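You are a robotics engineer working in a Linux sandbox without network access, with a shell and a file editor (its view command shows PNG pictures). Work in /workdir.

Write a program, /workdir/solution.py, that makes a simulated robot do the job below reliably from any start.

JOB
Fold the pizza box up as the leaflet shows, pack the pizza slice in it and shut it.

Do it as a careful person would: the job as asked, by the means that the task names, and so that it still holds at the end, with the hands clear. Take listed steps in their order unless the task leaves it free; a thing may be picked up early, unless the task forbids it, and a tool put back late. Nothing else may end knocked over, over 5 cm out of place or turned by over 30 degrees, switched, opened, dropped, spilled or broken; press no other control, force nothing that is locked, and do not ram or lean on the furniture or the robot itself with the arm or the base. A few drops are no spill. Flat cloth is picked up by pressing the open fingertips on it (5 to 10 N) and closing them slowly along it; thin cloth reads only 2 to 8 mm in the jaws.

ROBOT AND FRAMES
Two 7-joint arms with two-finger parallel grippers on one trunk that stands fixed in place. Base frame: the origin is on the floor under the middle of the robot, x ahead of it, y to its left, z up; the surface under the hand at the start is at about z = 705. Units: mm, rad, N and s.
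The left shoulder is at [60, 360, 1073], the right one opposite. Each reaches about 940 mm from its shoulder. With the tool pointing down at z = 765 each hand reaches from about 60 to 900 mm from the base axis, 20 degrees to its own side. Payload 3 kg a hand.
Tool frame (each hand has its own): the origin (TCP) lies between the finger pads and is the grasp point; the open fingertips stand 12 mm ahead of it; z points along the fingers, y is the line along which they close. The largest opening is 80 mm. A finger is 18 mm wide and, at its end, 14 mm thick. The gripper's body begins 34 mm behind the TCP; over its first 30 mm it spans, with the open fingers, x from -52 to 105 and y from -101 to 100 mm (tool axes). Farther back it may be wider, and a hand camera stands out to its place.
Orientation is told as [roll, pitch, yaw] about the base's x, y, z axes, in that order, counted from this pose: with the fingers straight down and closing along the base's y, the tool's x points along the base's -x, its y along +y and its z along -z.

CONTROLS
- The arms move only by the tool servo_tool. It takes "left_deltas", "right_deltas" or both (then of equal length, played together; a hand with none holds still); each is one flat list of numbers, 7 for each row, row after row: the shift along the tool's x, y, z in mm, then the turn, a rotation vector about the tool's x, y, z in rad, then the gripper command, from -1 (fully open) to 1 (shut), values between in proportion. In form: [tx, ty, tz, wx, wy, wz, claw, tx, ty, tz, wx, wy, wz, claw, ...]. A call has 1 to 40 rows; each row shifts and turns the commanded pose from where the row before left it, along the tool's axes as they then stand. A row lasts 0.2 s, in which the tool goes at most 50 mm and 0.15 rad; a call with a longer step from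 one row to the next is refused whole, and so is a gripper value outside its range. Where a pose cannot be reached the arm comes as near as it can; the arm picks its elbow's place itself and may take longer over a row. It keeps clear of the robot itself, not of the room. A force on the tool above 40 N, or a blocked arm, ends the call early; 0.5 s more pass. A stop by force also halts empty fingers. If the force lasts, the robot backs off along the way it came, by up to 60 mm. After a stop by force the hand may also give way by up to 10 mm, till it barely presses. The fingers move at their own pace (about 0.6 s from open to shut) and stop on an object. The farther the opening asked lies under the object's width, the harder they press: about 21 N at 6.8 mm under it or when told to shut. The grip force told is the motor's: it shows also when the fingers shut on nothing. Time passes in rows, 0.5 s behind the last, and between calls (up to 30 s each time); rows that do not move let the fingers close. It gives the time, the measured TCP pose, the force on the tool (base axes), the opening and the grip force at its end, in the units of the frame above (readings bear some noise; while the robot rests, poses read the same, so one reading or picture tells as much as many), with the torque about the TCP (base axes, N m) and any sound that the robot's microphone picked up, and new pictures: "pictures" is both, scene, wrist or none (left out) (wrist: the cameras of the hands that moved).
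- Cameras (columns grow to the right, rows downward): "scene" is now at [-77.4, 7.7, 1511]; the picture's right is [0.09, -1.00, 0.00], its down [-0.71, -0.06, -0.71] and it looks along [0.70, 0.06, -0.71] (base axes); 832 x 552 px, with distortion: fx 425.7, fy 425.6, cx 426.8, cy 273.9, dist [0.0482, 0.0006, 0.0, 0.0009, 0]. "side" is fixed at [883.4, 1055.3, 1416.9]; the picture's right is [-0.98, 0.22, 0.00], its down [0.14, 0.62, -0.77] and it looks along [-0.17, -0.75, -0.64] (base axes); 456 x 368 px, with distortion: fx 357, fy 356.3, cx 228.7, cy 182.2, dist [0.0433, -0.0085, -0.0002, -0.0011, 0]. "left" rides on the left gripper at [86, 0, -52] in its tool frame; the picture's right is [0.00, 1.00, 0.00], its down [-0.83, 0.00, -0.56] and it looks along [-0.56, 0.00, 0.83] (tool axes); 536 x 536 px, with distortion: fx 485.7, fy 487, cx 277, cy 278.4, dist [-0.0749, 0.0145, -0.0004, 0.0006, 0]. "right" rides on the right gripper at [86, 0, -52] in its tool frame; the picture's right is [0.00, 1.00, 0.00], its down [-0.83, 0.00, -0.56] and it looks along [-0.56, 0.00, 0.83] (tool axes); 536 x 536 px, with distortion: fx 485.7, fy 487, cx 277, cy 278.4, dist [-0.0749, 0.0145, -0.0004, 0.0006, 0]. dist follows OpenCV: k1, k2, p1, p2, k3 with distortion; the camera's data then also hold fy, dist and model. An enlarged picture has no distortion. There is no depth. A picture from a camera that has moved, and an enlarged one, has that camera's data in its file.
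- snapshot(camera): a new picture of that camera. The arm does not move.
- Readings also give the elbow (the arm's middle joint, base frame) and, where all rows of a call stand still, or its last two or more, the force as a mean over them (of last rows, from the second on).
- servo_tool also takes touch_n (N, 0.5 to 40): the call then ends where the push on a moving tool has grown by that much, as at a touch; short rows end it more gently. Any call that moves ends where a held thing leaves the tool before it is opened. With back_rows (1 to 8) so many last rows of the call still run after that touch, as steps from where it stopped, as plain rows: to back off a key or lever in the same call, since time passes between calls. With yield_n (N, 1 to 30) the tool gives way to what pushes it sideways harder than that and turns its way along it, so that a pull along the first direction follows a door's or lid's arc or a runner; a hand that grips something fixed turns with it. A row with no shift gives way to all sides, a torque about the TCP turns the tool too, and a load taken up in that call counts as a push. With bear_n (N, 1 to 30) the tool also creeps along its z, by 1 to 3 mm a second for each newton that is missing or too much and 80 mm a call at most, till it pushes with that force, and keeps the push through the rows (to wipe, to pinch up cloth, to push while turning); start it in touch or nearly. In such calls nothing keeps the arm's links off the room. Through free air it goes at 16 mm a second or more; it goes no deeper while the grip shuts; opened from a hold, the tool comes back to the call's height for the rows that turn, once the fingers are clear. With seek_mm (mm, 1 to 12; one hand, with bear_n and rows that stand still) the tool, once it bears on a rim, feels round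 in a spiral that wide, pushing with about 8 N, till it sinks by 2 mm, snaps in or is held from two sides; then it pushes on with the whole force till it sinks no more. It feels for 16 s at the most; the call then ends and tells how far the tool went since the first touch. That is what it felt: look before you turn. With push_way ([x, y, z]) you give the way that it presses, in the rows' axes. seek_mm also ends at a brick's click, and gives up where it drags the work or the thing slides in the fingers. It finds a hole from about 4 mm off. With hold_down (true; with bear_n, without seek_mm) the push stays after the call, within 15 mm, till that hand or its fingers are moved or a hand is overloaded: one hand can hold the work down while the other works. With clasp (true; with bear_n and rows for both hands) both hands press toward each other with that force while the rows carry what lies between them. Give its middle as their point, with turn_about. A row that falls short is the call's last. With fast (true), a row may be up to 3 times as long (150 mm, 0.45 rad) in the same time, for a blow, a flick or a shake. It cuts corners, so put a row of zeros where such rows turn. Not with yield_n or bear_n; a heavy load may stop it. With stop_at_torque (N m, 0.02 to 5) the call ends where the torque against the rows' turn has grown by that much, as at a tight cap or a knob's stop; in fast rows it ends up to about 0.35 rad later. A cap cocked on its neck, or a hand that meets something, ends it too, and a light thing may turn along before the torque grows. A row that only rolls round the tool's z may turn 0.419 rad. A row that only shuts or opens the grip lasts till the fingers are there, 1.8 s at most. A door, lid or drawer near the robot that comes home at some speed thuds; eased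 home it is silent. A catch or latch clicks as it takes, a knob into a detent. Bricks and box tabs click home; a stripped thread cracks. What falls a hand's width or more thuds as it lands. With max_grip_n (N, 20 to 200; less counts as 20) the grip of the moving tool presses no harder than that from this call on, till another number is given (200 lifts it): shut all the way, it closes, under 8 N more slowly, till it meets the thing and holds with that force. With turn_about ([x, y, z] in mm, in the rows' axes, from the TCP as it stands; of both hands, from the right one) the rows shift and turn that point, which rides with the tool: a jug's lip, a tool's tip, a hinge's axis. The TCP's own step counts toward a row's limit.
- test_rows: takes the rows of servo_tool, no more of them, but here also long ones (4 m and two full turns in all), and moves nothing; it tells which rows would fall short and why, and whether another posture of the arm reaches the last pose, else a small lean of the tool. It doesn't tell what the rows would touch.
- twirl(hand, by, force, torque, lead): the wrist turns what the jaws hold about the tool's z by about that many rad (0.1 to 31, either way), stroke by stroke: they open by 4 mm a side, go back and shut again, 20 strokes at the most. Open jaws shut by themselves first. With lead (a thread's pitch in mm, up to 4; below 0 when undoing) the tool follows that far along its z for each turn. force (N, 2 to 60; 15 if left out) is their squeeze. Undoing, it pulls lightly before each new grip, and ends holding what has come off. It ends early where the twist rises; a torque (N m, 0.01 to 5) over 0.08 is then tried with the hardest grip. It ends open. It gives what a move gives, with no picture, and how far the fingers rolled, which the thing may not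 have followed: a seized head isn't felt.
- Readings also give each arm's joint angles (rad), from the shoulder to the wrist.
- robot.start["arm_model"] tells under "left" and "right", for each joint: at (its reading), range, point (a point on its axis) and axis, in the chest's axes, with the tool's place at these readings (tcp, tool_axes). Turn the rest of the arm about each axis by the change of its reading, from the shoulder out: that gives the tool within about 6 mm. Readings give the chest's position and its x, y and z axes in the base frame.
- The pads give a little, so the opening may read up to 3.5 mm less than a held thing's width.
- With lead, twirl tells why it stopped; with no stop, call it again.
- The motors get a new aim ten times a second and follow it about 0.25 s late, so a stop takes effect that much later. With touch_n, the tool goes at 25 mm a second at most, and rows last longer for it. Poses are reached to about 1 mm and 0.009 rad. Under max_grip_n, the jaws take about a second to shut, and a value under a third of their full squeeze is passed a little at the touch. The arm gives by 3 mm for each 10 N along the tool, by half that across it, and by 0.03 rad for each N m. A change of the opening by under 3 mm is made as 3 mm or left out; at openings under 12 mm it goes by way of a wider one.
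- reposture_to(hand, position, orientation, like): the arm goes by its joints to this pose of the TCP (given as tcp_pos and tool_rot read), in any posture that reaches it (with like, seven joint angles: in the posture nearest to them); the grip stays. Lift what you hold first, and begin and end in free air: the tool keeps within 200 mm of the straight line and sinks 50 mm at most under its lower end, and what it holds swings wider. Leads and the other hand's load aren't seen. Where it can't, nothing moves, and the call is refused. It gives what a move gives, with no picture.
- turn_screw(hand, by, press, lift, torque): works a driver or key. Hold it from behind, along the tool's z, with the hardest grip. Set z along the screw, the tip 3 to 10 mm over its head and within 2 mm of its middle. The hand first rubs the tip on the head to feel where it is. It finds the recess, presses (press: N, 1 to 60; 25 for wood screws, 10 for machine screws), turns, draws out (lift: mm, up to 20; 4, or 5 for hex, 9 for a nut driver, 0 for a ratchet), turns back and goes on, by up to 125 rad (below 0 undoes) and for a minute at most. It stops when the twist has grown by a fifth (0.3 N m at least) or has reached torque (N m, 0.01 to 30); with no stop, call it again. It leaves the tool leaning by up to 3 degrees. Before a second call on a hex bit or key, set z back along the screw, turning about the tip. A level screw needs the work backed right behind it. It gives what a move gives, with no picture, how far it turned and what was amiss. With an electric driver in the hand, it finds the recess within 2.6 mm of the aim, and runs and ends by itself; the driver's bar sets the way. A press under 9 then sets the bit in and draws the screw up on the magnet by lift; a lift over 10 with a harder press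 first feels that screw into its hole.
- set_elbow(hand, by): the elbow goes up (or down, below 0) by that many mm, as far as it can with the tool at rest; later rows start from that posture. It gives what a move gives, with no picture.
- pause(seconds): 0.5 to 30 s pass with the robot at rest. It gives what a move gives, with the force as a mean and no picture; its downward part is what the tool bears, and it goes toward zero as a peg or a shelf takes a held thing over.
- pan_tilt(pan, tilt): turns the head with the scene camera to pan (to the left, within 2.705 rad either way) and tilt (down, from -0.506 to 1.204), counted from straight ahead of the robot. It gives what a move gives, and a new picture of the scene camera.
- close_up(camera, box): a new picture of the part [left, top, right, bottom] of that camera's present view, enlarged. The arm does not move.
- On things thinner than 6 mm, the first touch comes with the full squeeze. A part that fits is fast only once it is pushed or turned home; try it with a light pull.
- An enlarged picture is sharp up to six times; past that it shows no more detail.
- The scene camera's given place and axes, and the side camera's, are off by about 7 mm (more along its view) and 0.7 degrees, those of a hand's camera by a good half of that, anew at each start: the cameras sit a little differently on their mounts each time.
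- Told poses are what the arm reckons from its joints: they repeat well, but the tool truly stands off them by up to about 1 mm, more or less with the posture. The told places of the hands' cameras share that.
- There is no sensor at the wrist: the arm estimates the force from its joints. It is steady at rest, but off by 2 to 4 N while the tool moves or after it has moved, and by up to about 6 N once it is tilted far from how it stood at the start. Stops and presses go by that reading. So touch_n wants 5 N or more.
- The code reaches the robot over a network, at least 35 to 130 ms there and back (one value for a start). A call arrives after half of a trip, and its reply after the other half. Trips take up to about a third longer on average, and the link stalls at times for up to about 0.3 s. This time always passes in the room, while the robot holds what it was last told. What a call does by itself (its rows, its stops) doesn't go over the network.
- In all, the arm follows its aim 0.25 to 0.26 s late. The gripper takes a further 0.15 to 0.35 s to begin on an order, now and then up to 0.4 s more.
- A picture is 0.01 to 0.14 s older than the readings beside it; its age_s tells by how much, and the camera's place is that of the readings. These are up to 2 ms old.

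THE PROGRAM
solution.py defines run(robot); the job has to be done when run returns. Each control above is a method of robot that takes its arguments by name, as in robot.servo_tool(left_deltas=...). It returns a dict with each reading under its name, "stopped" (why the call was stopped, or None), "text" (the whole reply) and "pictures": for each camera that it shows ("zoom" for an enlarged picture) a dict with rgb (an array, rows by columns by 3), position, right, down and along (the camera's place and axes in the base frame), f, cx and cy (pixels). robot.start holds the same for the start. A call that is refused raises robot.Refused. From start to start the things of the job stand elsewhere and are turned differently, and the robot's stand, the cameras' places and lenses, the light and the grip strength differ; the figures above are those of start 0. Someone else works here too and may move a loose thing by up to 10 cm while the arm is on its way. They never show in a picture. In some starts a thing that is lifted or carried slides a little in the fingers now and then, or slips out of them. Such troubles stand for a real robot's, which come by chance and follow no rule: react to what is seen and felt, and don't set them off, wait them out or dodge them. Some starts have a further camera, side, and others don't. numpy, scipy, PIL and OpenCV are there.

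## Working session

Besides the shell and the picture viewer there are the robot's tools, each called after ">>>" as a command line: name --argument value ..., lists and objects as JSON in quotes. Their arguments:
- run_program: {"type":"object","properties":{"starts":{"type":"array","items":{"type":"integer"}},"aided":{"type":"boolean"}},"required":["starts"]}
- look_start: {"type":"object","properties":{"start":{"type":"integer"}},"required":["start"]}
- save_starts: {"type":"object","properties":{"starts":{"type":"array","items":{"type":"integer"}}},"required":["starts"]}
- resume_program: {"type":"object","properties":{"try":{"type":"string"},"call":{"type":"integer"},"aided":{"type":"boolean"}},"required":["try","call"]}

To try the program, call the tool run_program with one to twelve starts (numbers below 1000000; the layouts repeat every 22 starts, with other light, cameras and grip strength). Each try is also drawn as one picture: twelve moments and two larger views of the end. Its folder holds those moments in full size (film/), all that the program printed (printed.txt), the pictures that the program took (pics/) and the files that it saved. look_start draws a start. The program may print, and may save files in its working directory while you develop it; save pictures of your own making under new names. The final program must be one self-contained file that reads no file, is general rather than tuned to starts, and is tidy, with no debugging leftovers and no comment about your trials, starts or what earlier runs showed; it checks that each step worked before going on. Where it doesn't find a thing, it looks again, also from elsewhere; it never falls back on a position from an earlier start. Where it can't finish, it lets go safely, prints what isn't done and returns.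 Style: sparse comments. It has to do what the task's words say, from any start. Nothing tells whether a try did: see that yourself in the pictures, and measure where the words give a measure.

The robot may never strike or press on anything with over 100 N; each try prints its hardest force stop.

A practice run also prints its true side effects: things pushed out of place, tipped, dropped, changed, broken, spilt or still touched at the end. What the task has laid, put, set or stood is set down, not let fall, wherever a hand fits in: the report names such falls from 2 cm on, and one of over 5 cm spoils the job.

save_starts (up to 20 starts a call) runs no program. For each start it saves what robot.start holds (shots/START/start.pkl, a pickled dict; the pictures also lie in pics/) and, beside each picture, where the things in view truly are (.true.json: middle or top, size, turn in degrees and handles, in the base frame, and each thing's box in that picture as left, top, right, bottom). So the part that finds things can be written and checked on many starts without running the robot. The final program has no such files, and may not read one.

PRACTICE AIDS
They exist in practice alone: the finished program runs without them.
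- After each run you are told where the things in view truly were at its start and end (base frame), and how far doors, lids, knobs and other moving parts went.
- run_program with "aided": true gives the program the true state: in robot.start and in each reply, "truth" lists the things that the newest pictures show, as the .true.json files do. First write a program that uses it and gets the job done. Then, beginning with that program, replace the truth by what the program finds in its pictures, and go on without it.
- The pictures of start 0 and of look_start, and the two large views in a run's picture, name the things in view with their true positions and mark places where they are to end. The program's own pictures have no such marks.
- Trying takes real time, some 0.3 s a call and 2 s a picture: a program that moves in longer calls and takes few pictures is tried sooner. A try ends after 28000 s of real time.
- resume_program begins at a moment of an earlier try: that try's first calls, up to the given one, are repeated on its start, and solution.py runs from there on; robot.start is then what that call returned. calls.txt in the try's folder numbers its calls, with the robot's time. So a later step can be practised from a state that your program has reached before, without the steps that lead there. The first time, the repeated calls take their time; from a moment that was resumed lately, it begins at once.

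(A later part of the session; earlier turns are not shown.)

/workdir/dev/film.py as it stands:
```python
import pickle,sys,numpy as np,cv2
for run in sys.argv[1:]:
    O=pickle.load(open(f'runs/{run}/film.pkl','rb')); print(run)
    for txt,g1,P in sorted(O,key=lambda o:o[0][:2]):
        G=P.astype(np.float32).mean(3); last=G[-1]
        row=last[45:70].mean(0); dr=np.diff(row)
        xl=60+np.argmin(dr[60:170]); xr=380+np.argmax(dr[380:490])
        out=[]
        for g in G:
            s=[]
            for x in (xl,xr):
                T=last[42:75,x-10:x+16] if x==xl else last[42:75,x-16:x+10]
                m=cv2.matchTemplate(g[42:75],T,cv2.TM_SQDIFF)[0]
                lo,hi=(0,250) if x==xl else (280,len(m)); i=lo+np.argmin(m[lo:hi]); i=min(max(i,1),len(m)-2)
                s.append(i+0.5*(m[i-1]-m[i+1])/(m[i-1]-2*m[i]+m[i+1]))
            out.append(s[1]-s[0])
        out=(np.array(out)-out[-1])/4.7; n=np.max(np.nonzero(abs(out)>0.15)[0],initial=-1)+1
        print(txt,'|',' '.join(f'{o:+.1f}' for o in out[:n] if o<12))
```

>>> run_program --starts '[61,7]' --aided true

```text
start 61: the program ran to its end; ended at 274 s after 365 calls; force stops 0; side effects: none; picture: runs/061_start61/film.png
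truly, at the start (base frame, mm): pizza box middle [729.0, 169.0, 706.0], turned -17.0 degrees; pizza slice middle [769.0, -116.0, 726.0], turned -97.0 degrees; pizza box inside top [730.0, 171.0, 708.0], turned -17.0 degrees; pizza box left back ear middle [658.0, 297.0, 706.0], turned to 0.0 degrees (shut 90.0, open 0.0); pizza box left side middle [628.0, 201.0, 706.0], turned to -0.0 degrees (shut 90.0, open 0.0); pizza box left lid wing middle [701.0, 394.0, 706.0], turned to 0.0 degrees (shut 90.0, open 0.0); pizza box left front ear middle [598.0, 106.0, 706.0], turned to -0.0 degrees (shut 90.0, open 0.0); pizza box inner wall middle [678.0, 8.0, 706.0], turned to -0.0 degrees (shut 90.0, open 0.0); pizza box back wall middle [760.0, 268.0, 706.0], turned to -0.0 degrees (shut 90.0, open 0.0); pizza box wall top middle [688.0, 39.0, 706.0], turned to -0.0 degrees (shut 90.0, open 0.0); pizza plate middle [774.0, -117.0, 714.0], turned -97.0 degrees; pizza box lid middle [790.0, 362.0, 706.0], turned to 0.0 degrees (shut 90.0, open 0.0); pizza box front wall middle [698.0, 70.0, 706.0], turned to -0.0 degrees (shut 90.0, open 0.0); pizza box lid flap middle [818.0, 452.0, 706.0], turned to 0.0 degrees (shut 90.0, open 0.0); pizza box right front ear middle [800.0, 42.0, 706.0], turned to -0.0 degrees (shut 90.0, open 0.0); pizza box right back ear middle [860.0, 233.0, 706.0], turned to 0.0 degrees (shut 90.0, open 0.0)
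truly, at the end (base frame, mm): pizza box middle [729.0, 169.0, 706.0], turned -17.0 degrees; pizza slice middle [776.0, -139.0, 726.0], turned -101.0 degrees; pizza box inside top [730.0, 171.0, 708.0], turned -17.0 degrees; pizza plate middle [776.0, -121.0, 714.0], turned -99.0 degrees; pizza box inner wall middle [678.0, 8.0, 706.0], turned to -0.0 degrees (shut 90.0, open 0.0); pizza box right front ear middle [800.0, 42.0, 706.0], turned to -0.0 degrees (shut 90.0, open 0.0); pizza box front wall middle [698.0, 70.0, 706.0], turned to -0.0 degrees (shut 90.0, open 0.0); pizza box right side middle [830.0, 137.0, 706.0], turned to -0.0 degrees (shut 90.0, open 0.0); pizza box left front ear middle [598.0, 106.0, 706.0], turned to -0.0 degrees (shut 90.0, open 0.0); pizza box left side middle [628.0, 201.0, 706.0], turned to -0.0 degrees (shut 90.0, open 0.0); pizza box right back ear middle [860.0, 233.0, 706.0], turned to 0.0 degrees (shut 90.0, open 0.0); pizza box left lid wing middle [701.0, 394.0, 706.0], turned to 0.0 degrees (shut 90.0, open 0.0); pizza box left back ear middle [658.0, 297.0, 706.0], turned to 0.0 degrees (shut 90.0, open 0.0); pizza box back wall middle [760.0, 268.0, 706.0], turned to -0.0 degrees (shut 90.0, open 0.0)
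truly, parts that move: pizza box left back ear turns from 90 (shut) to 0 (open) degrees: 0 at the start, 0 to 0 on the way, 0 at the end; pizza box left side turns from 90 (shut) to 0 (open) degrees: -0 at the start, -0 to -0 on the way, -0 at the end; pizza box left lid wing turns from 90 (shut) to 0 (open) degrees: 0 at the start, 0 to 0 on the way, 0 at the end; pizza box left front ear turns from 90 (shut) to 0 (open) degrees: -0 at the start, -0 to -0 on the way, -0 at the end; pizza box inner wall turns from 90 (shut) to 0 (open) degrees: -0 at the start, -0 to -0 on the way, -0 at the end; pizza box back wall turns from 90 (shut) to 0 (open) degrees: -0 at the start, -0 to -0 on the way, -0 at the end; pizza box wall top turns from 90 (shut) to 0 (open) degrees: -0 at the start, -0 to -0 on the way, -0 at the end; pizza box lid turns from 90 (shut) to 0 (open) degrees: 0 at the start, 0 to 0 on the way, 0 at the end

start 7: the program ran to its end; ended at 291 s after 364 calls; force stops 0; side effects: none; picture: runs/061_start7/film.png
truly, at the start (base frame, mm): pizza box middle [654.0, 172.0, 706.0], turned -20.0 degrees; pizza slice middle [665.0, -188.0, 726.0], turned -89.0 degrees; pizza box inside top [654.0, 174.0, 708.0], turned -20.0 degrees; pizza plate middle [669.0, -188.0, 714.0], turned -89.0 degrees; pizza box inner wall middle [597.0, 13.0, 706.0], turned to -0.0 degrees (shut 90.0, open 0.0); pizza box left side middle [554.0, 208.0, 706.0], turned to -0.0 degrees (shut 90.0, open 0.0); pizza box left back ear middle [588.0, 302.0, 706.0], turned to 0.0 degrees (shut 90.0, open 0.0); pizza box wall top middle [608.0, 43.0, 706.0], turned to -0.0 degrees (shut 90.0, open 0.0); pizza box right front ear middle [720.0, 42.0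, 706.0], turned to -0.0 degrees (shut 90.0, open 0.0); pizza box left front ear middle [520.0, 114.0, 706.0], turned to -0.0 degrees (shut 90.0, open 0.0); pizza box front wall middle [619.0, 74.0, 706.0], turned to -0.0 degrees (shut 90.0, open 0.0); coffee mill middle [790.0, -470.0, 788.0], turned -90.0 degrees; pizza box left lid wing middle [634.0, 397.0, 706.0], turned to 0.0 degrees (shut 90.0, open 0.0); pizza box back wall middle [689.0, 270.0, 706.0], turned to -0.0 degrees (shut 90.0, open 0.0); coffee pad middle [900.0, -375.0, 723.0], turned 0.0 degrees; coffee pad middle [900.0, -375.0, 711.0], turned 0.0 degrees
truly, at the end (base frame, mm): pizza box middle [654.0, 172.0, 706.0], turned -20.0 degrees; pizza slice middle [671.0, -201.0, 726.0], turned -86.0 degrees; pizza box inside top [654.0, 174.0, 708.0], turned -20.0 degrees; pizza plate middle [670.0, -189.0, 714.0], turned -89.0 degrees; pizza box inner wall middle [597.0, 13.0, 706.0], turned to -0.0 degrees (shut 90.0, open 0.0); pizza box right front ear middle [720.0, 42.0, 706.0], turned to -0.0 degrees (shut 90.0, open 0.0); pizza box wall top middle [608.0, 43.0, 706.0], turned to -0.0 degrees (shut 90.0, open 0.0); pizza box front wall middle [619.0, 74.0, 706.0], turned to -0.0 degrees (shut 90.0, open 0.0); coffee mill middle [790.0, -470.0, 788.0], turned -90.0 degrees; pizza box right side middle [754.0, 136.0, 706.0], turned to -0.0 degrees (shut 90.0, open 0.0); pizza box left lid wing middle [634.0, 397.0, 706.0], turned to 0.0 degrees (shut 90.0, open 0.0); pizza box left front ear middle [520.0, 114.0, 706.0], turned to -0.0 degrees (shut 90.0, open 0.0); pizza box left back ear middle [588.0, 302.0, 706.0], turned to 0.0 degrees (shut 90.0, open 0.0); coffee carafe middle [1004.0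, -427.0, 763.0], turned 170.0 degrees; coffee dripper middle [1007.0, -428.0, 864.0], turned 170.0 degrees; pizza box left side middle [554.0, 208.0, 706.0], turned to -0.0 degrees (shut 90.0, open 0.0)
truly, parts that move: pizza box inner wall turns from 90 (shut) to 0 (open) degrees: -0 at the start, -0 to -0 on the way, -0 at the end; pizza box left side turns from 90 (shut) to 0 (open) degrees: -0 at the start, -0 to -0 on the way, -0 at the end; pizza box left back ear turns from 90 (shut) to 0 (open) degrees: 0 at the start, 0 to 0 on the way, 0 at the end; pizza box wall top turns from 90 (shut) to 0 (open) degrees: -0 at the start, -0 to -0 on the way, -0 at the end; pizza box right front ear turns from 90 (shut) to 0 (open) degrees: -0 at the start, -0 to -0 on the way, -0 at the end; pizza box left front ear turns from 90 (shut) to 0 (open) degrees: -0 at the start, -0 to -0 on the way, -0 at the end; pizza box front wall turns from 90 (shut) to 0 (open) degrees: -0 at the start, -0 to -0 on the way, -0 at the end; pizza box left lid wing turns from 90 (shut) to 0 (open) degrees: 0 at the start, 0 to 0 on the way, 0 at the end
```

```bash
cd /workdir; python3 dev/film.py 061_start61 061_start7
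```

```text
061_start61
24 [1.1] 30.4/15.0 33.1/2.6 33.0/1.4 | +2.1 +1.0 +0.5 +0.2
24 [1.2] 32.5/3.0 32.2/1.9 32.2/2.3 | 
24 [1.1] 29.5/12.7 32.9/0.9 32.5/1.8 | +1.1 +0.5 +0.3
24 [1.1] 30.4/14.7 33.1/1.1 29.2/12.4 | +2.4 +1.4 +1.0
24 [1.2] 29.2/13.0 33.1/1.8 33.0/1.9 | +0.5 +0.3 +0.2
24 [1.2] 29.1/11.9 32.9/1.1 33.1/1.3 | -3.8 -4.1 -4.5 -0.4
34 [1.9] 33.1/0.7 33.1/1.9 33.1/1.2 | -0.2
34 [1.9] 33.0/1.7 33.0/1.6 33.0/0.9 | 
34 [2.0] 33.4/2.3 32.5/0.1 32.7/1.4 | +0.2 +0.2
34 [2.2] 33.0/0.3 31.5/1.9 32.5/5.0 | -0.3
34 [3.4] 29.1/12.1 33.1/1.5 33.1/2.5 | -4.0 -4.1 -4.2
34 [2.0] 32.9/0.8 32.9/1.2 32.9/1.5 | -0.3 -0.2
35 [1.8] 32.7/0.0 29.5/13.1 33.4/1.8 | -0.2 -0.2 -0.2 -0.2
35 [1.4] 31.0/5.0 31.0/4.6 31.0/4.6 | 
35 [2.0] 32.9/0.4 28.9/12.0 33.3/0.8 | -0.5 -0.4 -0.4 -0.3
35 [1.9] 33.0/1.1 33.0/1.8 33.0/1.4 | -0.3
35 [1.9] 28.3/10.9 33.1/1.5 33.1/1.2 | -4.4 -4.4 -0.3
35 [1.3] 31.0/4.5 31.0/4.3 31.0/4.5 | 
46 [2.2] 33.3/1.7 33.0/1.2 33.0/1.7 | +0.2
46 [1.6] 30.8/4.7 30.8/4.1 30.8/4.3 | 
46 [1.5] 30.8/5.2 32.2/6.1 32.9/1.9 | 
46 [2.1] 33.1/2.1 32.9/1.2 32.9/0.9 | 
46 [2.1] 33.0/1.2 33.1/1.4 33.1/0.9 | 
46 [2.3] 33.1/2.6 32.9/1.6 32.9/1.5 | +0.2
061_start7
24 [1.2] 29.6/16.4 32.9/2.0 32.9/1.6 | -3.3 -3.9 -4.4
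24 [2.2] 32.9/0.0 32.2/0.5 32.6/1.2 | +0.4 +0.6 +0.9 +0.9
24 [1.2] 31.8/2.6 31.8/1.8 31.8/2.2 | 
24 [1.8] 32.9/0.5 32.9/0.1 31.8/21.3 | +0.2 +0.3 +0.2 +0.2
24 [1.7] 32.9/0.2 32.9/0.4 31.8/14.2 | +0.7 +1.1 +1.0 +1.0
24 [1.9] 32.9/0.6 32.6/0.1 32.6/0.6 | -0.4 +0.0 +0.2
34 [2.0] 32.9/0.6 32.9/0.4 31.4/19.9 | +0.7 +0.7 +0.7
34 [1.4] 31.4/2.2 31.4/2.9 31.4/2.6 | 
34 [1.4] 31.8/2.0 31.8/1.8 31.8/2.3 | 
34 [1.4] 31.1/3.7 31.1/3.2 31.1/3.2 | 
34 [2.1] 32.9/0.2 32.6/1.5 32.6/1.7 | +0.4 +0.7 +0.8 +0.8
34 [1.4] 31.4/2.2 31.4/1.7 31.4/1.7 | +0.2
35 [1.5] 31.4/3.0 31.4/2.8 31.4/2.8 | 
35 [1.9] 32.9/0.4 32.2/0.1 32.6/1.6 | +0.6 +0.8 +0.9 +0.5
35 [2.1] 32.9/0.4 32.9/0.9 28.9/13.3 | +0.9 +1.2 +1.1
35 [2.1] 32.2/0.4 32.6/1.3 32.6/1.0 | -0.2
35 [1.9] 32.9/0.0 32.6/1.0 32.6/0.6 | +0.8 +1.1 +1.1 +1.0
35 [1.4] 31.4/2.4 31.4/2.2 31.4/1.8 | 
46 [2.2] 32.9/0.7 32.2/0.6 32.6/1.5 | +0.0 +0.4 +0.5 +0.5
46 [1.6] 31.1/3.0 31.1/2.9 31.1/2.7 | 
46 [1.6] 31.8/2.5 31.8/2.2 31.8/2.3 | 
46 [1.7] 31.4/2.2 31.4/1.9 31.4/2.8 | 
46 [1.6] 31.8/2.4 31.4/2.2 31.4/2.0 | 
46 [1.6] 31.1/3.1 31.1/2.9 31.1/2.4 | 
```

```bash
cd /workdir; ls; wc -l src/*; cat src/mk
```

```text
__pycache__
dev
pics
runs
shots
solution.py
src
src_049
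src_050
src_053
start0
  100 src/a_model.py
  249 src/b_vision.py
  191 src/c_rig.py
  647 src/d_job.py
   70 src/dbg.py
    2 src/mk
   71 src/t.py
   23 src/x.py
 1353 total
#!/bin/bash
cd /workdir/src; cat a_model.py b_vision.py c_rig.py d_job.py $(for x in "$@"; do echo $x.py; done) > ../solution.py; python3 -m py_compile ../solution.py
```

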